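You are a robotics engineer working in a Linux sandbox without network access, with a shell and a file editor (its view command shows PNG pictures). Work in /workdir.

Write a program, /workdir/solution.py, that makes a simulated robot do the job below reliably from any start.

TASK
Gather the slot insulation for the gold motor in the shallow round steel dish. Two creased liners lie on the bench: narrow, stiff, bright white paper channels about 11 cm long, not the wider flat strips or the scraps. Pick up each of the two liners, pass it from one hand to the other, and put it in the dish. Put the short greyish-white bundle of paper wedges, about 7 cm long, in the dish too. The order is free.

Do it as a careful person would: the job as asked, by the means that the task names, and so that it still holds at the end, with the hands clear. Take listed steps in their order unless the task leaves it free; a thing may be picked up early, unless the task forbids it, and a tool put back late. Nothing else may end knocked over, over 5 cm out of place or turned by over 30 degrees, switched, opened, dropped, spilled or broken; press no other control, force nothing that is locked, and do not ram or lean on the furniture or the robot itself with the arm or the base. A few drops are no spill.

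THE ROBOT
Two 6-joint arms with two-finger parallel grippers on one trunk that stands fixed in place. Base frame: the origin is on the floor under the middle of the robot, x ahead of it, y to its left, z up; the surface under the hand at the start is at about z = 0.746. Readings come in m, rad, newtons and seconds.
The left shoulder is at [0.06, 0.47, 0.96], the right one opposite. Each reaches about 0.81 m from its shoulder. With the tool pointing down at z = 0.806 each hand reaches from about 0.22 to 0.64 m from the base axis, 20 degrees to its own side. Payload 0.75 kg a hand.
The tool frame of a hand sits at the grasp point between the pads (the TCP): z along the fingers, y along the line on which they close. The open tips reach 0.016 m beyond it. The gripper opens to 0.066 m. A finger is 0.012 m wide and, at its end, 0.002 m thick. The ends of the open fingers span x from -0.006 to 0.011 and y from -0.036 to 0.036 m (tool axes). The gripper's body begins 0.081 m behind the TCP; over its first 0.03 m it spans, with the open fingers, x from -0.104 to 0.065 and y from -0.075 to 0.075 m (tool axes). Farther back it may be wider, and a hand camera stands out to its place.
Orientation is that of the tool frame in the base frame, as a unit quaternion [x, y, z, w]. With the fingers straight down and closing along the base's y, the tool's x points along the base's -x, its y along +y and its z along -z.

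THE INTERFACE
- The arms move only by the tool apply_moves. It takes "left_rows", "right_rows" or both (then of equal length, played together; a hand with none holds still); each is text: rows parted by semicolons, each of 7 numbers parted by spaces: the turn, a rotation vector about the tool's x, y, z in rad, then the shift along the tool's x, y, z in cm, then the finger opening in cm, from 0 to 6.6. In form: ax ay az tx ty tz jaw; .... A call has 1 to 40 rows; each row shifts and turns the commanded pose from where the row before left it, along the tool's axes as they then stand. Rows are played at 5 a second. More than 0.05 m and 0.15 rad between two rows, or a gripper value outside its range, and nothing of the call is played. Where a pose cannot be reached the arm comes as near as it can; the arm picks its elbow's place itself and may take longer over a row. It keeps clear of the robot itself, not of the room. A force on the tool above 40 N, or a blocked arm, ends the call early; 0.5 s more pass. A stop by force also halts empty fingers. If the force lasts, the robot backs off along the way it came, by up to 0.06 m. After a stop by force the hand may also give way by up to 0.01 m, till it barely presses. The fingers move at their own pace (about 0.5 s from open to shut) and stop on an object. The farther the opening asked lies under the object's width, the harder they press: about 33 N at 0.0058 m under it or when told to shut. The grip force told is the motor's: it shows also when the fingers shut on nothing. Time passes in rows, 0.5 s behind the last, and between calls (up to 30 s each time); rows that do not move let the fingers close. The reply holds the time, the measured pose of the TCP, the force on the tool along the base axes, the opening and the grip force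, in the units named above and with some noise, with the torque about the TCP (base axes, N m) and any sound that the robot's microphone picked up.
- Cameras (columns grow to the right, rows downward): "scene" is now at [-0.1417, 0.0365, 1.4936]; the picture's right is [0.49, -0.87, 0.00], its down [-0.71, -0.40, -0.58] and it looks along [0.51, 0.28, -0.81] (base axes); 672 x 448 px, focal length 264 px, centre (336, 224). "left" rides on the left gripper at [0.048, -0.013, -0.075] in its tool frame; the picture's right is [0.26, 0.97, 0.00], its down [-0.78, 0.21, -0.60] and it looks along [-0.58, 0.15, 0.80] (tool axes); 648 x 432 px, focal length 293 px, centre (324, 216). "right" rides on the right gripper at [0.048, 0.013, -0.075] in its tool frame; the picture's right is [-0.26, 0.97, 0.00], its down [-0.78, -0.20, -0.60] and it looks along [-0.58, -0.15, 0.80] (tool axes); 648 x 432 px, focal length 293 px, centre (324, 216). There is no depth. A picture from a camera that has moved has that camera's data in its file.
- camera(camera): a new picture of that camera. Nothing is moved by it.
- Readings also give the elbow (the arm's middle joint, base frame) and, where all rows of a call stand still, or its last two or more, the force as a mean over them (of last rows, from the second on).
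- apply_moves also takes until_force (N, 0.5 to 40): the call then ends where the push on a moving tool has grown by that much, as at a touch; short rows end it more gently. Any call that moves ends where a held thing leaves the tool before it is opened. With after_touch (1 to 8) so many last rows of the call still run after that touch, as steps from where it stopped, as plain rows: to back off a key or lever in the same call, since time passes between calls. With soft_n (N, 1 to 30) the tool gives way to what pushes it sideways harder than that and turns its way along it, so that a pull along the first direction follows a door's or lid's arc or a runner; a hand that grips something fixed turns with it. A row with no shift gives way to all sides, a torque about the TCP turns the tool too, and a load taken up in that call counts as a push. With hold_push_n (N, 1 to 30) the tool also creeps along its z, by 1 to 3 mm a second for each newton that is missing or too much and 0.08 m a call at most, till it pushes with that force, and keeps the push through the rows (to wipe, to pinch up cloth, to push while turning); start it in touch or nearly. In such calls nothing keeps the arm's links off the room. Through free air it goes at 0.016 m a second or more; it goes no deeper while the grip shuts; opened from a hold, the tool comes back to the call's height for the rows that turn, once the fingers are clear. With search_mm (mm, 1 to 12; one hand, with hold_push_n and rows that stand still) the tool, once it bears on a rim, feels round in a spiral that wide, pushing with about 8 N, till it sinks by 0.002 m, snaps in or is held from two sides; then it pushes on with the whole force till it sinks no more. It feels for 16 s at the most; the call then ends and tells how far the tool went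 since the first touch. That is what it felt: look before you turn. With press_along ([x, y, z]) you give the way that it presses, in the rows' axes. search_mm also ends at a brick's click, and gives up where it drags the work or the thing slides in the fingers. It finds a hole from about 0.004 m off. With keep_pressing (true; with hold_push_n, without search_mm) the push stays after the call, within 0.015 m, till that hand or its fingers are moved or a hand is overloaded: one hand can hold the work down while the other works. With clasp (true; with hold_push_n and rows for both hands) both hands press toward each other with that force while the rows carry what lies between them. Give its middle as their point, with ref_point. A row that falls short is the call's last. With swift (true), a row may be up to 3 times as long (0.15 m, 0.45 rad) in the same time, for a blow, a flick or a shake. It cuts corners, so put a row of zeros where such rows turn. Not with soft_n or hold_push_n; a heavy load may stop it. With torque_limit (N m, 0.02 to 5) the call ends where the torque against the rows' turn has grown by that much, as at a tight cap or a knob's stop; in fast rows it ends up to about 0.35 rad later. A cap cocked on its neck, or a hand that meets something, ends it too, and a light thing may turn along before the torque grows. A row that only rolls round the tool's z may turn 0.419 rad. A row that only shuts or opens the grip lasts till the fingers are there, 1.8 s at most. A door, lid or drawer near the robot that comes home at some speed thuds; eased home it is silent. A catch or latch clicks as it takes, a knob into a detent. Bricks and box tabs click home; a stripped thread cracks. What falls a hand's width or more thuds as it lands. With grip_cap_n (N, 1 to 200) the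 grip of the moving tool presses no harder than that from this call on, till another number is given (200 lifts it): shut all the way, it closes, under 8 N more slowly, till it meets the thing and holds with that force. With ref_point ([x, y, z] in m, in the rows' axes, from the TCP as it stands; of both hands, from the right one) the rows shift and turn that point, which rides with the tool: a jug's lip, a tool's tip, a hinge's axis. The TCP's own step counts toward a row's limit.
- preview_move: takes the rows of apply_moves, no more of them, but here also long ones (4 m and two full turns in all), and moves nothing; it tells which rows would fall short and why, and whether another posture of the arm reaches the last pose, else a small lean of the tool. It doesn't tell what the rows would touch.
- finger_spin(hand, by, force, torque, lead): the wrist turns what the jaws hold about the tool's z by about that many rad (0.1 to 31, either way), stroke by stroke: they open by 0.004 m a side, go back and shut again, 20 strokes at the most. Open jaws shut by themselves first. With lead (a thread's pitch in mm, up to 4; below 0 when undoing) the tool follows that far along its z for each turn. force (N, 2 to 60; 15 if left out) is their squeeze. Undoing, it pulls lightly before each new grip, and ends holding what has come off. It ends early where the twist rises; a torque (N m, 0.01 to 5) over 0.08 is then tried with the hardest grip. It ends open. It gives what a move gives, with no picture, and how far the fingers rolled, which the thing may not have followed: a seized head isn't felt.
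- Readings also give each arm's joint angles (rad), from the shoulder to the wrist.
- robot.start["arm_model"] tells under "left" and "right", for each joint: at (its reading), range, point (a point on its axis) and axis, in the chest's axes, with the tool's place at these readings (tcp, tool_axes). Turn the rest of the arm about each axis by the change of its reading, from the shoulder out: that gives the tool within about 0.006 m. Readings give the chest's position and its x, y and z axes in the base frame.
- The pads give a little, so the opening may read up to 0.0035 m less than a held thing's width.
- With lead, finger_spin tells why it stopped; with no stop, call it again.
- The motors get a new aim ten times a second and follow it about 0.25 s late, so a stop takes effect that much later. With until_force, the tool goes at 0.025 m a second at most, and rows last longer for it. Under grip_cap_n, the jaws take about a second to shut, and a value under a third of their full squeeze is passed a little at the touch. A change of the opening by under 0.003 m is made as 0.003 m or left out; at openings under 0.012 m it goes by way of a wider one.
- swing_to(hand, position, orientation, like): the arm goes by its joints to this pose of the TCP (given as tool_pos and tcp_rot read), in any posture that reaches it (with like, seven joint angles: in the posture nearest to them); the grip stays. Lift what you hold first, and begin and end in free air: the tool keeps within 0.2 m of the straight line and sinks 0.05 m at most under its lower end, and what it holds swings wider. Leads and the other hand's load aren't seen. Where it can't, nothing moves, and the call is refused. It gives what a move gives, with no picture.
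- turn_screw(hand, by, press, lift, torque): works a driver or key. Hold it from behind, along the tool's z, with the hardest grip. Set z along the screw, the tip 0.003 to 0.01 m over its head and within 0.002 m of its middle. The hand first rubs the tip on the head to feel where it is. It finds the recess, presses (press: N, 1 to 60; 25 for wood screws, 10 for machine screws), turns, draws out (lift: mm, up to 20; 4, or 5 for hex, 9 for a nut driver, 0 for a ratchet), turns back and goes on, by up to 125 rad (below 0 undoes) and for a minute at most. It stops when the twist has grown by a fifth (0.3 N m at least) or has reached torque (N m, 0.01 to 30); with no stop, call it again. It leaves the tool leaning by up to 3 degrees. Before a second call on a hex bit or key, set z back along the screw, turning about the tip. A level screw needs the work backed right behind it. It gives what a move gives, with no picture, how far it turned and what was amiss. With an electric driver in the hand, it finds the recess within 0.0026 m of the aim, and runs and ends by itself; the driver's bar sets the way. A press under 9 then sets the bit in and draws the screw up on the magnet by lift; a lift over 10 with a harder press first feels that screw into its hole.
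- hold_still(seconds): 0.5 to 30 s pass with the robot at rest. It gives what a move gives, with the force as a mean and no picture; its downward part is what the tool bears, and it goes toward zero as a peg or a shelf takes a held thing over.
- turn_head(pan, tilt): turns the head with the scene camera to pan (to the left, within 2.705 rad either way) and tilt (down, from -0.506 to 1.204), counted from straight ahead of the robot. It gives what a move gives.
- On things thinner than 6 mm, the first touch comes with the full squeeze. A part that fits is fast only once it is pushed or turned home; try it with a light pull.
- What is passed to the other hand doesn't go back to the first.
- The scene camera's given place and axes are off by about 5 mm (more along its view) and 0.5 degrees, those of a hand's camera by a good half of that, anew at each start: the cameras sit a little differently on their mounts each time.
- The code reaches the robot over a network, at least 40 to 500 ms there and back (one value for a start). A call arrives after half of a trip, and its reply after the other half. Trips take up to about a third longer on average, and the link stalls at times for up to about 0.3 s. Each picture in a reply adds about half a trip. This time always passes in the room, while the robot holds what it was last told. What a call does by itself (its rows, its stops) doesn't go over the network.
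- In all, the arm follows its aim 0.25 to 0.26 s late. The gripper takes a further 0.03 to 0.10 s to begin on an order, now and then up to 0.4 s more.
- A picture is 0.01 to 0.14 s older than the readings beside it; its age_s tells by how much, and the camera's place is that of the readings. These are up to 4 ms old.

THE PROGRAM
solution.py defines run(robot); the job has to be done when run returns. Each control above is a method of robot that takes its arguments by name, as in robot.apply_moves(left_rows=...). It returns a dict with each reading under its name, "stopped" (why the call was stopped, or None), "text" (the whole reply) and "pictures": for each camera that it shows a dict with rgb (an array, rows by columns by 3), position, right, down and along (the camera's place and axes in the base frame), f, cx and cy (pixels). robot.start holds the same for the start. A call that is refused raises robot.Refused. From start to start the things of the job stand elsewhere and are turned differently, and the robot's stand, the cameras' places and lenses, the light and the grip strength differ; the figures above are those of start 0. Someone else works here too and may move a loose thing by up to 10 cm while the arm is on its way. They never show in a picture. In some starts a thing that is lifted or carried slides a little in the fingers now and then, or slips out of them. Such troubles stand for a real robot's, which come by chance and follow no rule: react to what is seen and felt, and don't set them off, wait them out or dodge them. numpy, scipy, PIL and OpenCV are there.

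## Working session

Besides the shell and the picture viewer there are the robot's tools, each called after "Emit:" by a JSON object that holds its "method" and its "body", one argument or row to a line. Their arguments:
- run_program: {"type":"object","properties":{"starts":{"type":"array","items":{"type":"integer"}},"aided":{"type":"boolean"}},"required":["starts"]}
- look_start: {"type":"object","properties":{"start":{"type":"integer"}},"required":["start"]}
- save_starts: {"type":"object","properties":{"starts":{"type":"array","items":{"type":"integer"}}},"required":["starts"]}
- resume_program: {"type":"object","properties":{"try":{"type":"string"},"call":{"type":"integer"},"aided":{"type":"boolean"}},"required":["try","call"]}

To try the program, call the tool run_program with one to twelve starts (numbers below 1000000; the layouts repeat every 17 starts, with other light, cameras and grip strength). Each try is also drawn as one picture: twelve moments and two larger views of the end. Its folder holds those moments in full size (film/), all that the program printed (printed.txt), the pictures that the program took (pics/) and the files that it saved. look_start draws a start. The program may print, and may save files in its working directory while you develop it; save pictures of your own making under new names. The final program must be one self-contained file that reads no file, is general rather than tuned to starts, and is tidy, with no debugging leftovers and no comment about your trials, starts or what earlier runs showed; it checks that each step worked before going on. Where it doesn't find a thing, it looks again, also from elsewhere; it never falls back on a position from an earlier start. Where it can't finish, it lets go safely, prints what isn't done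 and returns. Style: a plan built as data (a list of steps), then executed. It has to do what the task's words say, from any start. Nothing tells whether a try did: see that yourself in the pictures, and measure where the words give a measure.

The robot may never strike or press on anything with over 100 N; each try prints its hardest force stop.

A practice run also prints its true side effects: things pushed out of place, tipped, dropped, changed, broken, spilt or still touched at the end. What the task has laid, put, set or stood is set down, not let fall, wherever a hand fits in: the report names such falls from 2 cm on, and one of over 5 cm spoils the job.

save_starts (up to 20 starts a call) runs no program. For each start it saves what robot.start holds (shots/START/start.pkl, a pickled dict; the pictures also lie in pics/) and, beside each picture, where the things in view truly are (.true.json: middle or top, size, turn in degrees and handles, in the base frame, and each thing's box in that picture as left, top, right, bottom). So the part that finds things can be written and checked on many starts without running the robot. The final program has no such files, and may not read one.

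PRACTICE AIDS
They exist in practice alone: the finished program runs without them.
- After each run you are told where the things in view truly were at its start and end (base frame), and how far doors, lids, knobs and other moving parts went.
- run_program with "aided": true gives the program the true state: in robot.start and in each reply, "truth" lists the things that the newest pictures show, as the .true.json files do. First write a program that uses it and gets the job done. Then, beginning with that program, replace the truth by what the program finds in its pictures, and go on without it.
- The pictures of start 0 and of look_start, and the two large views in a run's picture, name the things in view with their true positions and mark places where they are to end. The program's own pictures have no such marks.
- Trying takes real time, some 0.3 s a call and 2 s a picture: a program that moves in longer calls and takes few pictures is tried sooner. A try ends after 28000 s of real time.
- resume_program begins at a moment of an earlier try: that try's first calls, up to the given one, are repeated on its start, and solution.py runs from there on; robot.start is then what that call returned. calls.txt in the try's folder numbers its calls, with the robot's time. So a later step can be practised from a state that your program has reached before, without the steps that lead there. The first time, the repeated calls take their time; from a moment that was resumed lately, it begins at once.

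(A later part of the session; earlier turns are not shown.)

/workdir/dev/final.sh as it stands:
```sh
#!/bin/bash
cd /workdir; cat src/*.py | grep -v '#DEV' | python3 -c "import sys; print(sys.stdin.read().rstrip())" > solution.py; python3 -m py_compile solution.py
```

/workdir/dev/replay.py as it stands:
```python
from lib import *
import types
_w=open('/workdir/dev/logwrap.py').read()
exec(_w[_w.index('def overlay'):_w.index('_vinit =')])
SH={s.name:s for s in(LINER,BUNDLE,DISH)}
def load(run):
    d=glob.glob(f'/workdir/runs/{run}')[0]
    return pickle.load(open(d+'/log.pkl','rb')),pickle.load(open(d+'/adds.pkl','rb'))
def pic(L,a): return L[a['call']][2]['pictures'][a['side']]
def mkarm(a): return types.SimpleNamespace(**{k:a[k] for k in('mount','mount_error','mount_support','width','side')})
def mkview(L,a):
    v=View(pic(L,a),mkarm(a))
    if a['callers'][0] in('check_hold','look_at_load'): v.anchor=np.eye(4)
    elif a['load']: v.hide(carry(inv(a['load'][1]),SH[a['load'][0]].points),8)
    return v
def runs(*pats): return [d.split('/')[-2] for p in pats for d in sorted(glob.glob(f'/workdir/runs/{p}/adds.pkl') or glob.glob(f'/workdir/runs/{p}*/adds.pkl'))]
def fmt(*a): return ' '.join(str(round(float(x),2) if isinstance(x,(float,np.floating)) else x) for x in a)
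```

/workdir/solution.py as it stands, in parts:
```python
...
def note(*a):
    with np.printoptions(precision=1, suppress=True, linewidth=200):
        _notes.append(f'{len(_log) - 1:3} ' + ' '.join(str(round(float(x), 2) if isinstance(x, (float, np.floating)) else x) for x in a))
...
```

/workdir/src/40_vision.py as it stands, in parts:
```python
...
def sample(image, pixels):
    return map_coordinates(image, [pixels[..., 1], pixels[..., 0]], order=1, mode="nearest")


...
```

View /workdir/runs/058_start223/film.png

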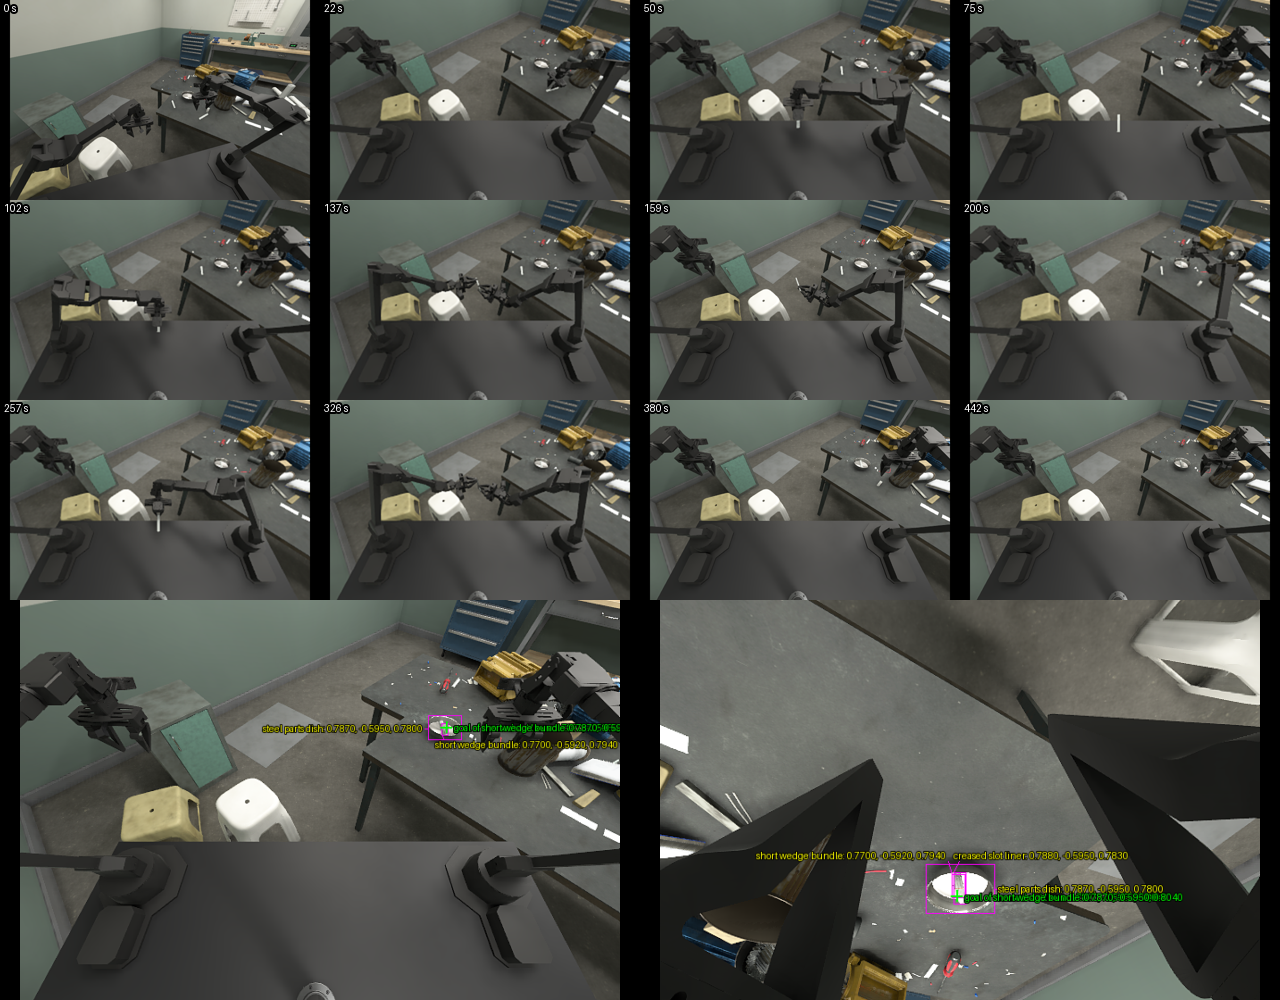

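```bash
cd /workdir; cp -r src bak/src_058; bash dev/final.sh; grep -c "note(\|#DEV" solution.py; awk 'length>120' solution.py | wc -l; wc -l solution.py; python3 -m pyflakes solution.py 2>&1 | head; cp solution.py bak/solution_final_059.py; cat > dev/draw.py <<'E'
import random,glob,sys
used={int(d.split('start')[-1]) for d in glob.glob('/workdir/runs/*_start*')}|{int(d.split('/')[-1]) for d in glob.glob('/workdir/shots/*') if d.split('/')[-1].isdigit()}
r=random.SystemRandom(); lay=list(range(17)); r.shuffle(lay); lay+=r.sample(range(17),7); out=[]
for l in lay:
    while (s:=17*r.randrange(1200,58000)+l) in used: pass
    out.append(s)
print(out[:12]); print(out[12:])
E
python3 dev/draw.py; cat src/40_vision.py
```

```text
0
0
1685 solution.py
python3.13: No module named pyflakes
[50371, 625473, 840085, 214361, 203764, 900200, 98505, 376877, 978764, 344587, 66519, 591849]
[917801, 313900, 144102, 244310, 703988, 312587, 565568, 540227, 134111, 404920, 560518, 738875]
# ---------------------------------------------------------------- seeing

def sample(image, pixels):
    return map_coordinates(image, [pixels[..., 1], pixels[..., 0]], order=1, mode="nearest")


class View:
    """One picture. Its camera sits at `mount` on `anchor`, which for a hand is the tool as read."""

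    def __init__(self, picture, arm=None):
        self.arm = arm
        self.rgb = np.asarray(picture["rgb"], np.float32)
        self.focal = picture["f"]
        self.centre = np.array([picture["cx"], picture["cy"]]) - 0.5
        self.anchor, self.mount = camera_pose(picture), np.eye(4)
        self.grey = cv2.GaussianBlur(self.rgb.mean(axis=2), (0, 0), 0.8 if arm else 0.5)
        self.shown = np.pad(np.ones(np.subtract(self.grey.shape, 6), np.float32), 3)
        if arm:
            self.anchor = self.anchor @ inv(arm.mount)
            self.mount = shifted(arm.mount, arm.mount_error)
            self.grey = cv2.morphologyEx(self.grey, cv2.MORPH_CLOSE, disc(2))
            for finger in finger_points(arm.width):
                for first in range(0, len(finger) - 4, 4):
                    self.hide(finger[first:first + 8], 2 if arm.mount_support > 0.4 else 10)

    def hide(self, points, margin):
        """Marks what lies behind a convex body that rides on the anchor."""
        hull = cv2.convexHull(self.project(points, self.mount).clip(-9999, 9999).round().astype(np.int32))
        cv2.fillConvexPoly(self.shown, hull, 0)
        cv2.polylines(self.shown, [hull], True, 0, 2 * margin)

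    @property
    def camera(self):
        return self.anchor @ self.mount

    def project(self, points, camera):
        seen = carry(inv(camera), points)
        return seen[..., :2] / np.maximum(seen[..., 2:], 1e-3) * self.focal + self.centre

    def edge_lines(self, points, tangents, camera):
        """Where edge points lie in the picture, and the edges' normals there."""
        pixels = self.project(points, camera)
        along = self.project(points + tangents * 1e-4, camera) - pixels
        return pixels, along[:, ::-1] * (-1, 1) / (norm(along, axis=1, keepdims=True) + 1e-12)

    def slopes(self, blur):
        smooth = cv2.GaussianBlur(self.grey, (0, 0), blur)
        return np.dstack(np.gradient(smooth)[::-1]) * blur * np.sqrt(2 * np.pi)

    def snap(self, pixels, normals, reach, innermost=False):
        """An edge within `reach` of each pixel, and how steep it is.

        It is the one that brightens most along the normal, or the innermost of all marked ones.
        """
        offsets = np.arange(-reach, reach + 0.01, 0.25)
        line = pixels[:, None] + offsets[:, None] * normals[:, None]
        rise = sample(self.grey, line + normals[:, None]) - sample(self.grey, line - normals[:, None])
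        merit = rise * (1 - 0.3 * (offsets / max(reach, 6)) ** 2)
        if innermost:
            rise = np.abs(rise)
            marked = rise > np.maximum(EDGE_RISE, 0.25 * rise.max(axis=1, keepdims=True))
            merit = np.where(marked & (rise == maximum_filter1d(rise, 9)) & (offsets < reach - 0.1), offsets, -np.inf)
        best = merit.argmax(axis=1)
        rows = np.arange(len(pixels))
        return line[rows, best], rise[rows, best] * (np.abs(offsets[best]) < reach - 0.1)


def disc(radius):
    return cv2.getStructuringElement(cv2.MORPH_ELLIPSE, (2 * radius + 1,) * 2)


def slide(slopes, pixels, normals, parts, reach):
    """Slides an outline over a picture's slopes. Gives the shifts and how well all parts match at each."""
    reach = int(reach) // 2 * 2 + 2
    height, width = slopes.shape[:2]
    padded = np.pad(slopes, ((2 * reach + 1,) * 2, (2 * reach + 1,) * 2, (0, 0)))
    corners = np.clip(pixels, -reach - 1, (width + reach, height + reach)).round().astype(int) + reach + 1
    scores = np.zeros((parts.max() + 1, reach + 1, reach + 1), np.float32)
    for (u, v), normal, part in zip(corners, normals.astype(np.float32), parts):
        rise = padded[v:v + 2 * reach + 1:2, u:u + 2 * reach + 1:2] @ normal
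        scores[part] += np.tanh(rise / 50) / np.count_nonzero(parts == part)
    steps = np.arange(-reach, reach + 1, 2)
    return np.dstack(np.meshgrid(steps, steps)).reshape(-1, 2), np.sqrt(scores.clip(0.01)).mean(axis=0).ravel()


def measure_mount(view, arm):
    """How far a hand's camera sits from its given place, by its finger tips, and how much of them showed."""
    points, tangents = finger_edges(arm.width)
    slopes, trials = view.slopes(2.0), []
    for ahead in np.arange(-0.009, 0.0091, 0.003):
        pixels, normals = view.edge_lines(points, tangents, arm.mount @ pose((0, 0, ahead)))
        shifts, scores = slide(slopes, pixels, normals, np.arange(len(points)) // 10, 32)
        trials.append((scores.max(), pixels + shifts[scores.argmax()], normals))
    _, pixels, normals = max(trials, key=lambda trial: trial[0])
    error = np.zeros(3)
    for reach in (5, 3, 2):
        found, rise = view.snap(pixels, normals, reach)

        def misses(offset):
            off = ((view.project(points, shifted(arm.mount, offset)) - found) * normals).sum(axis=1)
            return np.r_[off[rise > EDGE_RISE], offset / 0.004]

        error = least_squares(misses, error, loss="cauchy", x_scale=0.001).x
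        pixels, normals = view.edge_lines(points, tangents, shifted(arm.mount, error))
    fits = (rise > EDGE_RISE) & (np.abs(((pixels - found) * normals).sum(axis=1)) < 1.2)
    return error, fits.reshape(2, -1).mean(axis=1).min()


class Match(NamedTuple):
    """Points of a shape, and the edges in a view that they should lie on."""
    view: View
    points: np.ndarray
    pixels: np.ndarray
    normals: np.ndarray


class Track:
    """A resting thing, followed through the views of one camera.

    The state holds the thing's shift and turn from the guess, the turn of the true tool from the
    read one, the thing's stretch in length and girth, and the play of the tool in each view.
    """

    def __init__(self, shape, guess, shift_doubt, turn_doubt, skew_doubt=0.05):
        self.shape, self.guess, self.matches = shape, guess, []
        self.doubt = np.r_[shift_doubt, turn_doubt, [skew_doubt] * 3, shape.size_doubt]
        self.state, self.support = np.zeros(len(self.doubt)), 0.0

    def pose_in(self, state):
        return shifted(self.guess @ pose(turn=state[3:6]), state[:3])

    @property
    def pose(self):
        return self.pose_in(self.state)

    @property
    def skew(self):
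        return pose(turn=self.state[6:9])

    def eye(self, state, view, index):
        """The camera of a view in the thing's frame."""
        return inv(self.pose_in(state)) @ view.anchor @ pose(state[11 + 3 * index:][:3], state[6:9]) @ view.mount

    def sized(self, state, points):
        return points * (1 + state[[9, 9, 10] if self.shape is DISH else [9, 10, 10]])

    def expect(self, state, view):
        eye = self.eye(state, view, len(self.matches))
        points, tangents, parts = self.shape.outline(eye[:3, 3])
        pixels, normals = view.edge_lines(self.sized(state, points), tangents, eye)
        normals *= np.sign(((view.project(points.mean(axis=0), eye) - pixels) * normals).sum(axis=1, keepdims=True))
        return Match(view, points, pixels, -normals if self.shape is LEDGE else normals), parts

    def misses(self, state, match, index):
        pixels = match.view.project(self.sized(state, match.points), self.eye(state, match.view, index))
        return ((pixels - match.pixels) * match.normals).sum(axis=1) / self.shape.roughness

    def agreement(self, state, match, index):
        return 1 / (1 + (self.misses(state, match, index) / 1.5) ** 4)

    def solve(self, state, doubt, matches):
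        def terms(trial):
            off = np.concatenate([self.misses(trial, match, index) for index, match in enumerate(matches)])
            return np.r_[0.8 * np.sign(off) * np.sqrt(np.log1p(off * off)), trial / doubt]

        return least_squares(terms, state, x_scale=doubt, max_nfev=15, ftol=1e-3).x

    def candidates(self, state, view, reach, swing):
        """The likeliest states, each with the outline's shift in the picture, within `reach` and `swing`.

        A liner in mid-air may also nod, which changes how long it looks.
        """
        ray = self.pose[:3, 3] - view.camera[:3, 3]
        pixel_reach = min(reach / norm(ray) * view.focal, 150)
        slopes = view.slopes(2.0) * view.shown[..., None]

        def best_place(ahead, nod, turn):
            trial = state.copy()
            trial[:6] += *ray * ahead, 0, nod, turn
            match, parts = self.expect(trial, view)
            shifts, scores = slide(slopes, match.pixels, match.normals, parts, pixel_reach)
            scores -= 0.04 * (norm(shifts, axis=1) / pixel_reach) ** 2
            return scores.max(), trial, shifts[scores.argmax()]

        nods = spread(swing * (self.shape is LINER_BACK), 0.07)
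        found = [max((best_place(ahead, nod, turn) for turn in spread(swing, 0.045)), key=itemgetter(0))
                 for ahead in spread(reach / norm(ray), 0.035 if len(nods) == 1 else 0.07) for nod in nods]
        found.sort(key=itemgetter(0), reverse=True)
        return [(state, 0)] + [(trial, shift) for score, trial, shift in found[:20] if score > 0.75 * found[0][0]]

    def refine(self, state, doubt, view, shift):
        """Draws an outline onto the picture's edges. Gives the share of it that they bear out."""
        match = self.expect(state, view)[0]
        match = match._replace(pixels=match.pixels + shift)
        for reach in (6, 4, 3, 2 + self.shape.roughness / 2):
            found, rise = view.snap(match.pixels, match.normals, reach, innermost=self.shape is LINER_BACK)
            shown = sample(view.shown, match.pixels) > 0.5
            good = shown & (rise > EDGE_RISE)
            if good.sum() < 12:
                return 0.0, state, None
            kept = Match(view, match.points[good], found[good], match.normals[good])
            state = self.solve(state, doubt, self.matches + [kept])
            match = self.expect(state, view)[0]
        borne = np.tanh(rise[good] / (1.5 * EDGE_RISE)) * self.agreement(state, kept, len(self.matches))
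        return borne.sum() / max(shown.sum(), 24), state, kept

    def add(self, view, reach, swing=0.0):
        """Looks for the thing in one more view; tells whether it is there."""
        state, doubt = np.r_[self.state, 0, 0, 0], np.r_[self.doubt, [TOOL_PLAY] * 3]

        def merit(support, trial, _):
            earlier = sum(self.agreement(trial, match, index).mean() for index, match in enumerate(self.matches))
            return support + earlier - 0.003 * norm(trial / doubt) ** 2

        fits = [self.refine(trial, doubt, view, shift) for trial, shift in self.candidates(state, view, reach, swing)]
        support, state, match = max(fits, key=lambda fit: merit(*fit))
        self.trace = (view, support, state, doubt, len(self.matches))  #DEV
        self.support = support
        if support < LEAST_SUPPORT or np.abs(state / doubt).max() > 4.5:
            return False
        self.state, self.doubt = state, doubt
        self.matches.append(match)
        return True

    def overrun(self):
        """How clearly a bar goes on past the ends of its outline in the first view, from 0 to 1."""
        view, (length, width, _) = self.matches[0].view, self.shape.half
        beyond = np.linspace(length + 0.018, length + 0.04, 12)
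        stretches = np.linspace(-0.8, 0.8, 12) * length, beyond, -beyond
        points = [[[(x, y, 0) for y in (0, -width - 0.012, width + 0.012)] for x in stretch] for stretch in stretches]
        pixels = view.project(np.array(points), self.eye(self.state, view, 0))
        grey, shown = sample(view.grey, pixels), sample(view.shown, pixels[:, :, 0])
        within, *past = np.median((grey[..., 0] - grey[..., 1:].max(axis=-1)) * shown, axis=1)
        return np.clip(max(past) / max(within, 4 * EDGE_RISE), 0, 1)


def spread(reach, step):
    """Values from -reach to reach, no more than `step` apart."""
    return np.linspace(-reach, reach, 2 * int(np.ceil(reach / step)) + 1)


class Patch(NamedTuple):
    """A pale patch on the bench, as seen from above. `bias` tells how far from half its contrast it is outlined."""
    centre: np.ndarray
    yaw: float
    length: float
    width: float
    whiteness: float
    tint: float
    cut_end: int
    bias: float


def pale_patches(view, bench):
    """The patches that stand out pale from the bench around them."""
    cell, height = 0.0015, bench + 0.006
    x, y = np.meshgrid(np.arange(0.12, 0.9, cell), np.arange(-1.1, 1.1, cell))
    plane = np.dstack([x, y, np.full_like(x, height)])
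    eye = view.camera[:3, 3]
    pixels = view.project(plane, view.camera).clip(-9999, 9999).astype(np.float32)
    rgb = cv2.GaussianBlur(cv2.remap(view.rgb, pixels, None, cv2.INTER_LINEAR), (0, 0), 0.9)
    shown = cv2.remap(view.shown, pixels, None, cv2.INTER_LINEAR) > 0.5
    at_plate = plane + (eye - plane) * (PLATE_TOP - height) / (eye[2] - height)
    shown &= (at_plate[..., 0] > PLATE_FRONT + 0.014) | (np.abs(at_plate[..., 1]) > PLATE_SIDE)
    if not shown.any():
        return []
    grey = rgb.mean(axis=2) * shown
    white, patches = np.percentile(view.grey, 99.8), []
    for threshold in white * np.arange(0.3, 0.95, 0.035):
        _, labels, boxes, _ = cv2.connectedComponentsWithStats((grey > threshold).astype(np.uint8))
        areas = boxes[:, 4] * cell ** 2
        for label in np.flatnonzero((areas > 0.0003) & (areas < 0.022)):
            left, top, wide, tall, _ = boxes[label]
            box = np.s_[max(top - 8, 0):top + tall + 8, max(left - 8, 0):left + wide + 8]
            mask = (labels[box] == label).astype(np.uint8)
            inside, border = mask > 0, cv2.dilate(mask, disc(3)) > 0
            around = (cv2.dilate(mask, disc(7)) > 0) & ~border & shown[box]
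            if around.sum() < 20:
                continue
            level, ground = np.percentile(grey[box][inside], 70), np.median(grey[box][around])
            bias = abs((threshold - ground) / max(level - ground, 1) - 0.5)
            if bias > 0.25 or level < 1.25 * ground:
                continue
            spots = plane[box][inside]
            centre = spots.mean(axis=0)
            variances, axes = np.linalg.eigh(np.cov(spots[:, :2].T))
            width, length = np.sqrt(12 * variances.clip(1e-9))
            if areas[label] < 0.8 * width * length:
                continue
            colour = rgb[box][inside].mean(axis=0) / (rgb[box][around].mean(axis=0) + 1)
            cut = plane[box][border & ~shown[box]]
            cut_end = int(np.sign((cut.mean(axis=0) - centre)[:2] @ axes[:, 1])) if len(cut) else 0
            patches.append(Patch(centre, np.arctan2(axes[1, 1], axes[0, 1]), length, width, level / white,
                                 np.ptp(colour) / colour.mean(), cut_end, bias))
    return patches


def distinct(rated):
    """The patches from pairs of rating and patch, the lowest rated first, and only one for each spot."""
    kept = []
    for _, patch in sorted(rated, key=itemgetter(0)):
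        if all(norm(patch.centre - other.centre) > 0.02 for other in kept):
            kept.append(patch)
    return kept


def bars_among(patches, view, shape, dish):
    """Poses of the patches around the dish that look like a shape, the likeliest first."""
    length, width = 2 * shape.half[:2]
    eye, rated = view.camera[:3, 3], []
    for patch in patches:
        sight = eye - patch.centre
        at_rim = patch.centre + sight * (dish[2, 3] + DISH.depth - patch.centre[2]) / sight[2]
        distance = min(norm(spot[:2] - dish[:2, 3]) for spot in (patch.centre, at_rim))
        missing = max(length - patch.length, 0) if patch.cut_end else 0
        odd = norm([(patch.length + missing - length - 0.002) / 0.006, (patch.width - width - 0.001) / 0.003,
                    (patch.whiteness - shape.whiteness) / 0.08, patch.tint / 0.07, patch.bias / 0.12,
                    missing / length / 0.25, max(distance - WORK_RADIUS, 0) / 0.04])
        if odd < 3.8 and distance > DISH.rim_radius + (HAND_VIEW_DOUBT if view.arm else HEAD_VIEW_DOUBT):
            whole = carry(lying(patch.centre, patch.yaw), (patch.cut_end * missing / 2, 0, 0))
            rated.append((odd, patch._replace(centre=whole)))
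    bars_among.rated = rated  #DEV
    return [lying(patch.centre, patch.yaw) for patch in distinct(rated)]


def dish_among(patches, view, bench, known):
    """The pose of the dish: near where it was known to be, else at a round pale patch. None if it doesn't show."""
    if known is None:
        round_ones = [(patch.bias, patch) for patch in patches
                      if 0.07 < patch.length < 0.16 and patch.width > 0.5 * patch.length and patch.tint < 0.25]
        spots = [(patch.centre, 0.04) for patch in distinct(round_ones)]
    else:
        spots = [(known[:3, 3] + (x, y, 0), 0.05) for x, y in product((0, -0.08, 0.08), repeat=2)]
    best, best_merit = None, SURE_SUPPORT
    for spot, reach in spots:
        guess = lying((*spot[:2], bench + DISH.floor_height), 0)
        track = Track(DISH, guess, (0.03, 0.03, 0.004), (0.02, 0.02, 0.001), skew_doubt=0.002)
        if track.add(view, reach):
            out_of_place = known is None and not bars_among(patches, view, LINER, track.pose)
            if (merit := track.support - 0.1 * out_of_place) > best_merit:
                best, best_merit = track.pose, merit
    return best


def find_can(view, bench, dish):
    """Where the tall can stands, from its dark mouth over a brown wall; None if it doesn't show."""
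    grid = np.array(list(product(*[middle + spread(2 * WORK_RADIUS, 0.008) for middle in dish[:2, 3]], [bench])))
    grid = grid[grid[:, 0] > PLATE_FRONT - 0.1]
    toward = view.camera[:3, 3] - grid
    facing = np.arctan2(toward[:, 1], toward[:, 0])[:, None]

    def ring(image, radius, height, span):
        angles = facing + np.linspace(-span, span, 16)
        points = grid[:, None] + np.dstack([radius * np.cos(angles), radius * np.sin(angles), height + 0 * angles])
        return sample(image, view.project(points, view.camera))

    logs = np.log(cv2.GaussianBlur(view.rgb, (0, 0), 1.0) + 8)
    light, warmth = logs.mean(axis=2), logs[..., 0] - logs[..., 2]
    warmth = (warmth - np.median(warmth)).clip(-0.1, 0.25)
    dark = (np.median(light) - light).clip(-0.3, 0.7)
    mouth = sum(ring(dark, share * CAN_RADIUS, CAN_HEIGHT, 3).mean(axis=1) for share in (0.4, 0.8)) / 2
    wall = sum(ring(2 * warmth + dark.clip(None, 0.2), CAN_RADIUS, height, 1.2).mean(axis=1)
               for height in (0.02, 0.08, 0.14)) / 3
    behind = ring(dark, -1.2 * CAN_RADIUS, CAN_HEIGHT, 1.6).mean(axis=1)
    score = (mouth + wall - 0.5 * behind.clip(0)) * ring(view.shown, CAN_RADIUS, CAN_HEIGHT, 3).min(axis=1)
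    find_can.score = score.max()  #DEV
    return grid[score.argmax()] if score.max() > 1.0 else None
```

Emit:
{"method": "run_program", "body": {
  "starts": [50371,625473,840085,214361,203764,900200,98505,376877,978764,344587,66519,591849]
}}

```text
start 50371: the program ran to its end; ended at 334 s after 145 calls; force stops 0; side effects: none; picture: runs/059_start50371/film.png
truly, at the start (base frame, m): creased slot liner middle [0.324, 0.257, 0.744], turned 155.0 degrees; steel parts dish middle [0.49, 0.094, 0.761], turned 98.0 degrees; creased slot liner middle [0.257, -0.017, 0.744], turned -5.0 degrees; short wedge bundle middle [0.392, -0.117, 0.747], turned 93.0 degrees; paper scrap middle [0.458, 0.25, 0.742], turned 93.0 degrees; open varnish can middle [0.542, -0.217, 0.826], turned 113.0 degrees; paper scrap middle [0.549, -0.025, 0.741], turned 93.0 degrees; red wire offcut middle [0.602, -0.074, 0.742], turned 93.0 degrees; paper offcut middle [0.567, 0.005, 0.741], its own corners [[0.553, 0.01, 0.741], [0.556, -0.006, 0.741], [0.581, -0.001, 0.741], [0.578, 0.015, 0.741]], 100% lying open; white wire offcut middle [0.524, -0.338, 0.742], turned 93.0 degrees; flat steel bar middle [0.582, -0.318, 0.746], turned 147.0 degrees
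truly, at the end (base frame, m): creased slot liner middle [0.5, 0.108, 0.772], turned 144.0 degrees; steel parts dish middle [0.49, 0.094, 0.761], turned 98.0 degrees; creased slot liner middle [0.498, 0.103, 0.757], turned -121.0 degrees; short wedge bundle middle [0.473, 0.072, 0.771], turned 144.0 degrees; flat liner blank middle [0.427, -0.481, 0.741], its own corners [[0.443, -0.425, 0.741], [0.409, -0.425, 0.741], [0.411, -0.537, 0.741], [0.445, -0.537, 0.741]], 100% lying open; flat liner blank middle [0.434, -0.616, 0.741], its own corners [[0.445, -0.558, 0.741], [0.411, -0.562, 0.741], [0.422, -0.673, 0.741], [0.456, -0.67, 0.741]], 100% lying open; wooden tamping stick middle [0.539, -0.472, 0.747], turned 77.0 degrees; white wire offcut middle [0.524, -0.338, 0.742], turned 93.0 degrees; open varnish can middle [0.542, -0.217, 0.826], turned 113.0 degrees; flux tin lid middle [0.661, -0.575, 0.795], turned -107.0 degrees; flat steel bar middle [0.582, -0.318, 0.746], turned 147.0 degrees
Both liners and the wedge bundle are in the dish.

start 625473: the program ran to its end; ended at 291 s after 142 calls; force stops 0; side effects: none; picture: runs/059_start625473/film.png
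truly, at the start (base frame, m): creased slot liner middle [0.423, 0.225, 0.751], turned -116.0 degrees; steel parts dish middle [0.43, 0.014, 0.768], turned 16.0 degrees; creased slot liner middle [0.26, -0.029, 0.751], turned 60.0 degrees; short wedge bundle middle [0.422, -0.137, 0.754], turned 89.0 degrees; paper scrap middle [0.513, 0.225, 0.748], turned 89.0 degrees; paper offcut middle [0.605, -0.028, 0.747], its own corners [[0.591, -0.022, 0.747], [0.593, -0.037, 0.747], [0.618, -0.034, 0.747], [0.616, -0.019, 0.747]], 100% lying open; paper scrap middle [0.585, -0.056, 0.748], turned 89.0 degrees; open varnish can middle [0.564, -0.247, 0.832], turned 109.0 degrees; red wire offcut middle [0.634, -0.109, 0.749], turned 89.0 degrees; crumpled paper scrap middle [0.77, 0.133, 0.749], turned 109.0 degrees
truly, at the end (base frame, m): creased slot liner middle [0.439, 0.007, 0.764], turned -48.0 degrees; steel parts dish middle [0.43, 0.014, 0.768], turned 16.0 degrees; creased slot liner middle [0.428, 0.017, 0.77], turned -142.0 degrees; short wedge bundle middle [0.417, 0.011, 0.779], turned 137.0 degrees; flat liner blank middle [0.431, -0.502, 0.748], its own corners [[0.451, -0.448, 0.747], [0.417, -0.446, 0.747], [0.411, -0.557, 0.747], [0.445, -0.559, 0.747]], 100% lying open; flat liner blank middle [0.428, -0.637, 0.748], its own corners [[0.443, -0.581, 0.747], [0.409, -0.582, 0.747], [0.413, -0.694, 0.747], [0.447, -0.693, 0.747]], 100% lying open; wooden tamping stick middle [0.543, -0.502, 0.754], turned 73.0 degrees; white wire offcut middle [0.537, -0.367, 0.748], turned 89.0 degrees; open varnish can middle [0.564, -0.247, 0.832], turned 109.0 degrees; flat steel bar middle [0.597, -0.351, 0.752], turned 143.0 degrees
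Both liners and the wedge bundle are in the dish.

start 840085: the program ran to its end; ended at 286 s after 130 calls; force stops 0; side effects: none; picture: runs/059_start840085/film.png
truly, at the start (base frame, m): creased slot liner middle [0.407, 0.206, 0.755], turned -151.0 degrees; steel parts dish middle [0.482, 0.043, 0.772], turned 169.0 degrees; creased slot liner middle [0.335, 0.02, 0.755], turned -174.0 degrees; short wedge bundle middle [0.45, -0.131, 0.758], turned 96.0 degrees; open varnish can middle [0.605, -0.223, 0.836], turned 116.0 degrees; paper scrap middle [0.602, -0.03, 0.752], turned 96.0 degrees; paper offcut middle [0.619, 0.0, 0.751], its own corners [[0.604, 0.004, 0.751], [0.608, -0.011, 0.751], [0.633, -0.005, 0.751], [0.629, 0.01, 0.751]], 100% lying open; red wire offcut middle [0.658, -0.077, 0.753], turned 96.0 degrees; white wire offcut middle [0.592, -0.345, 0.752], turned 96.0 degrees
truly, at the end (base frame, m): creased slot liner middle [0.482, 0.044, 0.774], turned -42.0 degrees; steel parts dish middle [0.482, 0.043, 0.772], turned 169.0 degrees; creased slot liner middle [0.49, 0.05, 0.768], turned 49.0 degrees; short wedge bundle middle [0.477, 0.042, 0.784], turned 138.0 degrees; flat liner blank middle [0.502, -0.492, 0.752], its own corners [[0.516, -0.435, 0.751], [0.482, -0.437, 0.751], [0.489, -0.549, 0.751], [0.523, -0.547, 0.751]], 100% lying open; flat liner blank middle [0.516, -0.626, 0.752], its own corners [[0.524, -0.569, 0.751], [0.49, -0.574, 0.751], [0.507, -0.684, 0.751], [0.541, -0.679, 0.751]], 100% lying open; wooden tamping stick middle [0.614, -0.478, 0.758], turned 80.0 degrees; white wire offcut middle [0.592, -0.345, 0.752], turned 96.0 degrees
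Both liners and the wedge bundle are in the dish.

start 214361: the program ran to its end; ended at 297 s after 152 calls; force stops 0; side effects: none; picture: runs/059_start214361/film.png
truly, at the start (base frame, m): creased slot liner middle [0.33, 0.139, 0.759], turned -111.0 degrees; steel parts dish middle [0.558, -0.027, 0.776], turned -107.0 degrees; creased slot liner middle [0.38, 0.046, 0.759], turned 88.0 degrees; short wedge bundle middle [0.501, -0.143, 0.762], turned 86.0 degrees; open varnish can middle [0.638, -0.26, 0.84], turned 106.0 degrees
truly, at the end (base frame, m): creased slot liner middle [0.57, -0.037, 0.772], turned -47.0 degrees; steel parts dish middle [0.558, -0.027, 0.776], turned -107.0 degrees; creased slot liner middle [0.552, -0.017, 0.772], turned 132.0 degrees; short wedge bundle middle [0.548, -0.035, 0.782], turned 132.0 degrees; flat liner blank middle [0.492, -0.509, 0.755], its own corners [[0.515, -0.455, 0.755], [0.481, -0.451, 0.755], [0.469, -0.562, 0.755], [0.503, -0.566, 0.755]], 100% lying open; flat liner blank middle [0.483, -0.643, 0.755], its own corners [[0.501, -0.588, 0.755], [0.467, -0.587, 0.755], [0.465, -0.699, 0.755], [0.499, -0.7, 0.755]], 100% lying open; wooden tamping stick middle [0.604, -0.514, 0.762], turned 71.0 degrees; white wire offcut middle [0.605, -0.379, 0.756], turned 86.0 degrees
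Setback in hand_over: the right arm fell short
Both liners and the wedge bundle are in the dish.

start 203764: the program ran to its end; ended at 368 s after 181 calls; force stops 0; side effects: none; picture: runs/059_start203764/film.png
truly, at the start (base frame, m): creased slot liner middle [0.396, 0.18, 0.755], turned -52.0 degrees; steel parts dish middle [0.577, 0.087, 0.772], turned 102.0 degrees; creased slot liner middle [0.376, -0.127, 0.755], turned 63.0 degrees; short wedge bundle middle [0.477, -0.143, 0.758], turned 90.0 degrees; open varnish can middle [0.621, -0.25, 0.836], turned 110.0 degrees; paper scrap middle [0.638, -0.058, 0.752], turned 90.0 degrees
truly, at the end (base frame, m): creased slot liner middle [0.571, 0.078, 0.768], turned -120.0 degrees; steel parts dish middle [0.577, 0.087, 0.772], turned 102.0 degrees; creased slot liner middle [0.585, 0.097, 0.768], turned 59.0 degrees; short wedge bundle middle [0.575, 0.088, 0.779], turned -130.0 degrees; flat liner blank middle [0.493, -0.508, 0.751], its own corners [[0.512, -0.452, 0.751], [0.478, -0.451, 0.751], [0.474, -0.563, 0.751], [0.508, -0.564, 0.751]], 100% lying open; flat liner blank middle [0.492, -0.643, 0.751], its own corners [[0.507, -0.586, 0.751], [0.473, -0.588, 0.751], [0.478, -0.699, 0.751], [0.512, -0.698, 0.751]], 100% lying open; wooden tamping stick middle [0.605, -0.505, 0.758], turned 74.0 degrees; white wire offcut middle [0.596, -0.37, 0.752], turned 90.0 degrees; open varnish can middle [0.621, -0.25, 0.836], turned 110.0 degrees
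Both liners and the wedge bundle are in the dish.

start 900200: the program ran to its end; ended at 252 s after 133 calls; force stops 0; side effects: none; picture: runs/059_start900200/film.png
truly, at the start (base frame, m): creased slot liner middle [0.439, 0.219, 0.755], turned 49.0 degrees; steel parts dish middle [0.466, 0.038, 0.772], turned 32.0 degrees; creased slot liner middle [0.297, 0.057, 0.755], turned -148.0 degrees; short wedge bundle middle [0.494, -0.119, 0.758], turned 95.0 degrees; open varnish can middle [0.648, -0.212, 0.836], turned 115.0 degrees; paper scrap middle [0.646, -0.019, 0.752], turned 95.0 degrees; paper offcut middle [0.663, 0.011, 0.751], its own corners [[0.649, 0.016, 0.751], [0.652, 0.0, 0.751], [0.677, 0.006, 0.751], [0.674, 0.022, 0.751]], 100% lying open; red wire offcut middle [0.702, -0.066, 0.753], turned 95.0 degrees; white wire offcut middle [0.635, -0.334, 0.752], turned 95.0 degrees
truly, at the end (base frame, m): creased slot liner middle [0.479, 0.03, 0.768], turned 141.0 degrees; steel parts dish middle [0.466, 0.037, 0.772], turned 32.0 degrees; creased slot liner middle [0.458, 0.043, 0.768], turned -40.0 degrees; short wedge bundle middle [0.464, 0.033, 0.779], turned 140.0 degrees; flat liner blank middle [0.545, -0.48, 0.752], its own corners [[0.558, -0.424, 0.751], [0.525, -0.426, 0.751], [0.531, -0.537, 0.751], [0.565, -0.535, 0.751]], 100% lying open; flat liner blank middle [0.557, -0.615, 0.752], its own corners [[0.566, -0.557, 0.751], [0.532, -0.562, 0.751], [0.549, -0.673, 0.751], [0.582, -0.668, 0.751]], 100% lying open
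Both liners and the wedge bundle are in the dish.

start 98505: the program ran to its end; ended at 412 s after 204 calls; force stops 0; side effects: none; picture: runs/059_start98505/film.png
truly, at the start (base frame, m): creased slot liner middle [0.291, 0.162, 0.748], turned -52.0 degrees; steel parts dish middle [0.572, 0.142, 0.765], turned 163.0 degrees; creased slot liner middle [0.386, -0.033, 0.748], turned -15.0 degrees; short wedge bundle middle [0.48, -0.11, 0.751], turned 93.0 degrees; open varnish can middle [0.63, -0.21, 0.829], turned 113.0 degrees; white wire offcut middle [0.61, -0.332, 0.746], turned 93.0 degrees; red wire offcut middle [0.69, -0.068, 0.746], turned 93.0 degrees; flat steel bar middle [0.669, -0.312, 0.75], turned 146.0 degrees; flat liner blank middle [0.513, -0.474, 0.745], its own corners [[0.53, -0.418, 0.745], [0.496, -0.418, 0.745], [0.497, -0.53, 0.745], [0.531, -0.53, 0.745]], 100% lying open; wooden tamping stick middle [0.625, -0.466, 0.751], turned 77.0 degrees
truly, at the end (base frame, m): creased slot liner middle [0.57, 0.131, 0.761], turned -109.0 degrees; steel parts dish middle [0.572, 0.142, 0.765], turned 163.0 degrees; creased slot liner middle [0.576, 0.154, 0.761], turned -110.0 degrees; short wedge bundle middle [0.576, 0.151, 0.773], turned -139.0 degrees; flat liner blank middle [0.513, -0.474, 0.745], its own corners [[0.53, -0.418, 0.745], [0.496, -0.418, 0.745], [0.497, -0.53, 0.745], [0.531, -0.53, 0.745]], 100% lying open; flat liner blank middle [0.519, -0.609, 0.745], its own corners [[0.531, -0.551, 0.745], [0.497, -0.555, 0.745], [0.508, -0.666, 0.745], [0.541, -0.663, 0.745]], 100% lying open; wooden tamping stick middle [0.625, -0.466, 0.751], turned 77.0 degrees
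Both liners and the wedge bundle are in the dish.

start 376877: the program ran to its end; ended at 277 s after 140 calls; force stops 0; side effects: none; picture: runs/059_start376877/film.png
truly, at the start (base frame, m): creased slot liner middle [0.241, 0.123, 0.75], turned -5.0 degrees; steel parts dish middle [0.473, 0.001, 0.768], turned 161.0 degrees; creased slot liner middle [0.238, -0.048, 0.75], turned 77.0 degrees; short wedge bundle middle [0.432, -0.173, 0.754], turned 91.0 degrees; open varnish can middle [0.58, -0.276, 0.832], turned 111.0 degrees; white wire offcut middle [0.558, -0.397, 0.748], turned 91.0 degrees; red wire offcut middle [0.643, -0.135, 0.748], turned 91.0 degrees; flat steel bar middle [0.617, -0.378, 0.752], turned 145.0 degrees; paper offcut middle [0.61, -0.055, 0.747], its own corners [[0.596, -0.049, 0.747], [0.599, -0.065, 0.747], [0.624, -0.061, 0.747], [0.621, -0.045, 0.747]], 100% lying open; flat liner blank middle [0.458, -0.537, 0.747], its own corners [[0.476, -0.481, 0.747], [0.442, -0.481, 0.747], [0.44, -0.593, 0.747], [0.474, -0.593, 0.747]], 100% lying open; wooden tamping stick middle [0.57, -0.532, 0.754], turned 76.0 degrees
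truly, at the end (base frame, m): creased slot liner middle [0.474, 0.004, 0.77], turned 142.0 degrees; steel parts dish middle [0.473, 0.001, 0.768], turned 161.0 degrees; creased slot liner middle [0.485, 0.011, 0.764], turned -131.0 degrees; short wedge bundle middle [0.47, -0.005, 0.78], turned 142.0 degrees; flat liner blank middle [0.458, -0.537, 0.747], its own corners [[0.476, -0.481, 0.747], [0.442, -0.481, 0.747], [0.44, -0.593, 0.747], [0.474, -0.593, 0.747]], 100% lying open; wooden tamping stick middle [0.57, -0.532, 0.754], turned 76.0 degrees; flat liner blank middle [0.461, -0.672, 0.747], its own corners [[0.474, -0.615, 0.747], [0.44, -0.618, 0.747], [0.448, -0.729, 0.747], [0.482, -0.727, 0.747]], 100% lying open; white wire offcut middle [0.558, -0.397, 0.748], turned 91.0 degrees; open varnish can middle [0.58, -0.276, 0.832], turned 111.0 degrees; flat steel bar middle [0.617, -0.378, 0.752], turned 145.0 degrees
Both liners and the wedge bundle are in the dish.

start 978764: the program ran to its end; ended at 381 s after 161 calls; force stops 0; side effects: none; picture: runs/059_start978764/film.png
truly, at the start (base frame, m): creased slot liner middle [0.35, 0.123, 0.761], turned 68.0 degrees; steel parts dish middle [0.535, 0.083, 0.778], turned -19.0 degrees; creased slot liner middle [0.357, 0.055, 0.761], turned 90.0 degrees; short wedge bundle middle [0.524, -0.173, 0.764], turned 87.0 degrees; open varnish can middle [0.663, -0.287, 0.842], turned 107.0 degrees; paper scrap middle [0.689, -0.097, 0.758], turned 87.0 degrees; paper offcut middle [0.71, -0.069, 0.757], its own corners [[0.697, -0.063, 0.757], [0.698, -0.079, 0.757], [0.723, -0.076, 0.757], [0.722, -0.06, 0.757]], 100% lying open
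truly, at the end (base frame, m): creased slot liner middle [0.535, 0.083, 0.78], turned 140.0 degrees; steel parts dish middle [0.535, 0.083, 0.778], turned -20.0 degrees; creased slot liner middle [0.541, 0.089, 0.774], turned 56.0 degrees; short wedge bundle middle [0.523, 0.066, 0.788], turned 139.0 degrees; flat liner blank middle [0.521, -0.538, 0.757], its own corners [[0.543, -0.484, 0.757], [0.509, -0.481, 0.757], [0.499, -0.592, 0.757], [0.533, -0.595, 0.757]], 100% lying open; flat liner blank middle [0.514, -0.673, 0.757], its own corners [[0.531, -0.617, 0.757], [0.497, -0.617, 0.757], [0.497, -0.729, 0.757], [0.531, -0.729, 0.757]], 100% lying open; wooden tamping stick middle [0.633, -0.541, 0.764], turned 71.0 degrees; white wire offcut middle [0.632, -0.406, 0.758], turned 87.0 degrees
Setback in hand_over: the liner is not where the right hand looked for it
Both liners and the wedge bundle are in the dish.

start 344587: the program ran to its end; ended at 283 s after 139 calls; force stops 0; side effects: none; picture: runs/059_start344587/film.png
truly, at the start (base frame, m): creased slot liner middle [0.353, 0.166, 0.747], turned 133.0 degrees; steel parts dish middle [0.543, 0.04, 0.764], turned 87.0 degrees; creased slot liner middle [0.256, 0.035, 0.747], turned -124.0 degrees; short wedge bundle middle [0.473, -0.116, 0.75], turned 88.0 degrees; paper scrap middle [0.599, 0.437, 0.745], turned 88.0 degrees; open varnish can middle [0.614, -0.228, 0.828], turned 108.0 degrees
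truly, at the end (base frame, m): creased slot liner middle [0.547, 0.047, 0.767], turned 141.0 degrees; steel parts dish middle [0.543, 0.04, 0.764], turned 87.0 degrees; creased slot liner middle [0.551, 0.046, 0.76], turned 58.0 degrees; short wedge bundle middle [0.532, 0.023, 0.774], turned 141.0 degrees; flat liner blank middle [0.478, -0.481, 0.744], its own corners [[0.498, -0.427, 0.743], [0.465, -0.424, 0.743], [0.457, -0.536, 0.743], [0.491, -0.538, 0.744]], 100% lying open; flat liner blank middle [0.473, -0.616, 0.744], its own corners [[0.489, -0.56, 0.743], [0.455, -0.561, 0.743], [0.457, -0.673, 0.743], [0.491, -0.672, 0.743]], 100% lying open; wooden tamping stick middle [0.59, -0.482, 0.75], turned 73.0 degrees; white wire offcut middle [0.586, -0.348, 0.745], turned 88.0 degrees
Both liners and the wedge bundle are in the dish.

start 66519: the program ran to its end; ended at 330 s after 159 calls; force stops 0; side effects: none; picture: runs/059_start66519/film.png
truly, at the start (base frame, m): creased slot liner middle [0.391, 0.185, 0.753], turned -120.0 degrees; steel parts dish middle [0.499, 0.003, 0.77], turned -26.0 degrees; creased slot liner middle [0.355, -0.057, 0.753], turned -160.0 degrees; short wedge bundle middle [0.47, -0.162, 0.756], turned 94.0 degrees; open varnish can middle [0.623, -0.257, 0.834], turned 114.0 degrees; paper scrap middle [0.526, 0.207, 0.75], turned 94.0 degrees; paper scrap middle [0.624, -0.065, 0.75], turned 94.0 degrees; paper offcut middle [0.641, -0.035, 0.75], its own corners [[0.627, -0.03, 0.749], [0.631, -0.046, 0.749], [0.656, -0.04, 0.749], [0.652, -0.025, 0.749]], 100% lying open; red wire offcut middle [0.679, -0.113, 0.751], turned 94.0 degrees
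truly, at the end (base frame, m): creased slot liner middle [0.51, -0.007, 0.766], turned -48.0 degrees; steel parts dish middle [0.499, 0.003, 0.77], turned -26.0 degrees; creased slot liner middle [0.501, 0.003, 0.772], turned 40.0 degrees; short wedge bundle middle [0.484, -0.001, 0.78], turned 150.0 degrees; flat liner blank middle [0.515, -0.524, 0.75], its own corners [[0.529, -0.468, 0.749], [0.496, -0.469, 0.749], [0.5, -0.581, 0.749], [0.534, -0.58, 0.75]], 100% lying open; flat liner blank middle [0.525, -0.659, 0.75], its own corners [[0.535, -0.601, 0.749], [0.501, -0.606, 0.749], [0.515, -0.717, 0.749], [0.549, -0.712, 0.749]], 100% lying open; wooden tamping stick middle [0.626, -0.513, 0.756], turned 79.0 degrees; white wire offcut middle [0.607, -0.38, 0.751], turned 94.0 degrees; open varnish can middle [0.623, -0.257, 0.834], turned 114.0 degrees
Both liners and the wedge bundle are in the dish.

start 591849: the program ran to its end; ended at 352 s after 170 calls; force stops 0; side effects: none; picture: runs/059_start591849/film.png
truly, at the start (base frame, m): creased slot liner middle [0.498, 0.074, 0.76], turned 101.0 degrees; steel parts dish middle [0.581, -0.058, 0.777], turned 80.0 degrees; creased slot liner middle [0.34, 0.025, 0.76], turned -138.0 degrees; short wedge bundle middle [0.517, -0.197, 0.763], turned 85.0 degrees; open varnish can middle [0.652, -0.317, 0.841], turned 105.0 degrees; white wire offcut middle [0.616, -0.434, 0.758], turned 85.0 degrees; paper scrap middle [0.685, -0.127, 0.757], turned 85.0 degrees; red wire offcut middle [0.731, -0.184, 0.758], turned 85.0 degrees; paper offcut middle [0.707, -0.101, 0.757], its own corners [[0.694, -0.093, 0.756], [0.695, -0.109, 0.756], [0.72, -0.108, 0.756], [0.72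, -0.092, 0.756]], 100% lying open; flat steel bar middle [0.677, -0.423, 0.762], turned 139.0 degrees; flat liner blank middle [0.5, -0.562, 0.757], its own corners [[0.524, -0.508, 0.756], [0.491, -0.504, 0.756], [0.476, -0.615, 0.756], [0.51, -0.62, 0.757]], 100% lying open
truly, at the end (base frame, m): creased slot liner middle [0.577, -0.048, 0.773], turned 122.0 degrees; steel parts dish middle [0.581, -0.058, 0.777], turned 80.0 degrees; creased slot liner middle [0.59, -0.066, 0.773], turned -55.0 degrees; short wedge bundle middle [0.568, -0.068, 0.785], turned 130.0 degrees; flat liner blank middle [0.5, -0.562, 0.757], its own corners [[0.524, -0.508, 0.756], [0.491, -0.504, 0.756], [0.476, -0.615, 0.756], [0.51, -0.62, 0.757]], 100% lying open; flat liner blank middle [0.488, -0.696, 0.757], its own corners [[0.507, -0.641, 0.756], [0.473, -0.64, 0.756], [0.469, -0.752, 0.756], [0.503, -0.753, 0.756]], 100% lying open; wooden tamping stick middle [0.612, -0.569, 0.763], turned 69.0 degrees; white wire offcut middle [0.616, -0.434, 0.758], turned 85.0 degrees; open varnish can middle [0.652, -0.317, 0.841], turned 105.0 degrees
Both liners and the wedge bundle are in the dish.
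```

```bash
cd /workdir; ls runs/059_start50371 runs/059_start50371/film; ls runs/059_start50371/pics | grep png | tr '\n' ' '; cat dev/t_ends.py | head -40
```

```text
runs/059_start50371:
calls.txt
film
film.png
pics
printed.txt
solution.py

runs/059_start50371/film:
00_0s.png
01_30s.png
02_49s.png
03_77s.png
04_94s.png
05_116s.png
06_139s.png
07_168s.png
08_206s.png
09_267s.png
10_315s.png
11_334s.png
000_left.png 000_right.png 000_scene.png 002_left.png 004_right.png 007_scene.png 010_right.png 012_right.png 016_right.png 025_right.png 033_left.png 037_left.png 039_left.png 060_left.png 061_left.png 063_left.png 066_left.png 081_left.png 083_left.png 087_left.png 094_left.png 103_right.png 105_right.png 108_right.png 118_right.png 119_right.png 122_right.png 124_right.png 142_right.png 144_right.png 148_right.png 156_right.png 161_right.png 163_right.png 165_right.png 177_scene.png from replay import *
o={'liner':[],'wedge bundle':[]}
for r in runs('009','010','014','015','016','017'):
    L,A=load(r);seen=set()
    for i,a in enumerate(A):
        if a['callers'][1]=='pick_up' and a['track'] not in seen and a['seen']:
            seen.add(a['track']);t=Track(SH[a['shape']],a['guess'],(1,1,1),(1,1,1));t.state=a['state'];t.matches=[Match(mkview(L,a),0,0,0)]
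            v=t.overrun();o[a['shape']].append(round(float(v),2))
            if v>.15: print(r,i+1,a['shape'],round(v,2))
print({k:(len(v),sorted(v)[-10:]) for k,v in o.items()})
```

View /workdir/runs/059_start50371/film.png

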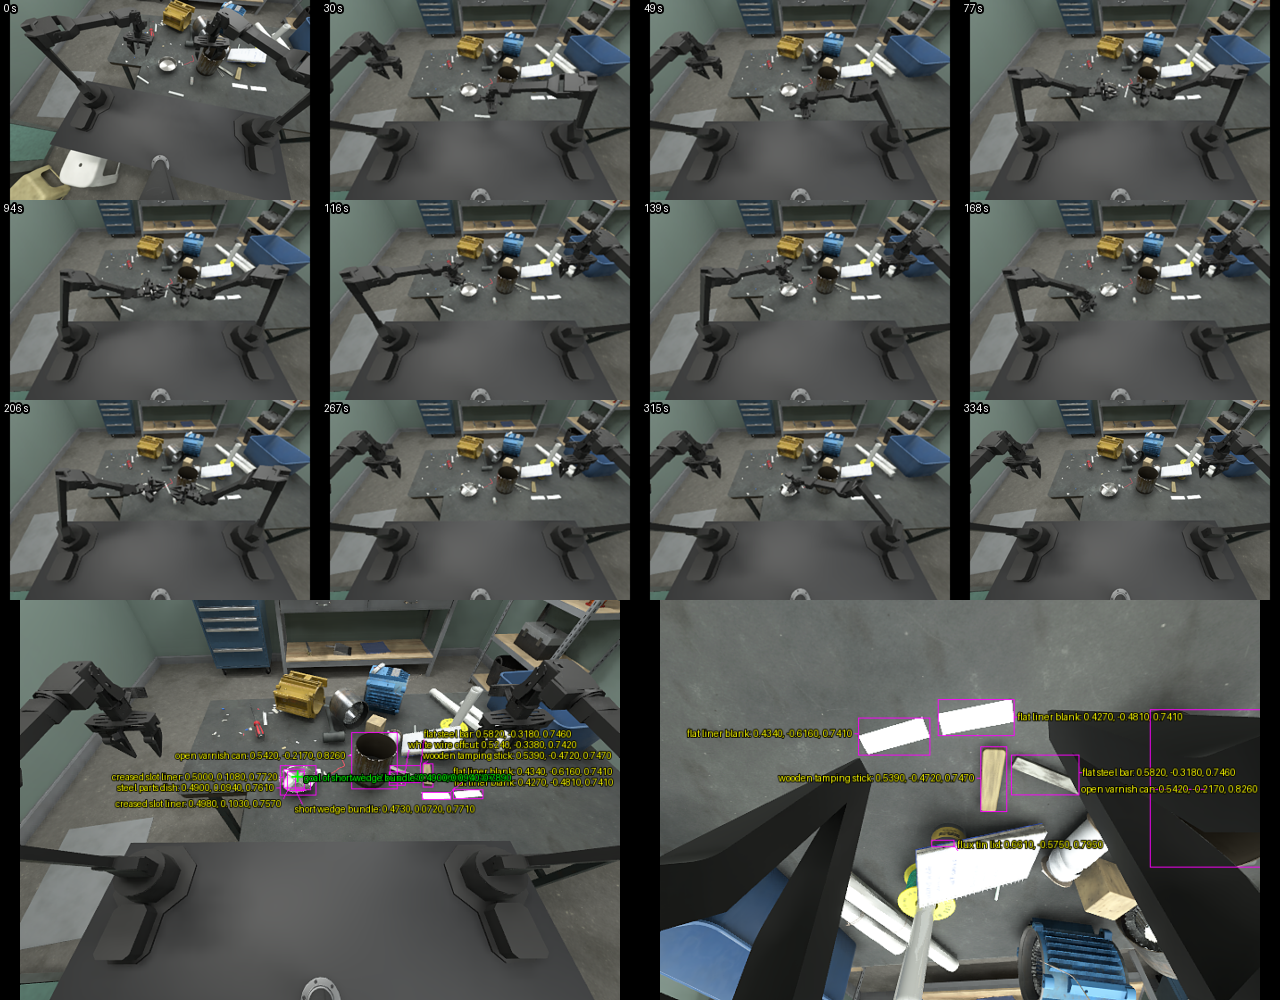

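```bash
cd /workdir; python3 - <<'E'
import cv2,numpy as np
d='runs/059_start50371/pics/'
ims=[cv2.imread(d+f) for f in ['124_right.png','161_right.png','165_right.png']]
s=cv2.imread(d+'177_scene.png'); ims.append(cv2.resize(s[170:230,265:355],(648,432),interpolation=cv2.INTER_CUBIC))
cv2.imwrite('pics/v.png',np.vstack([np.hstack(ims[:2]),np.hstack(ims[2:])]))
E
```

```text
(no output)
```

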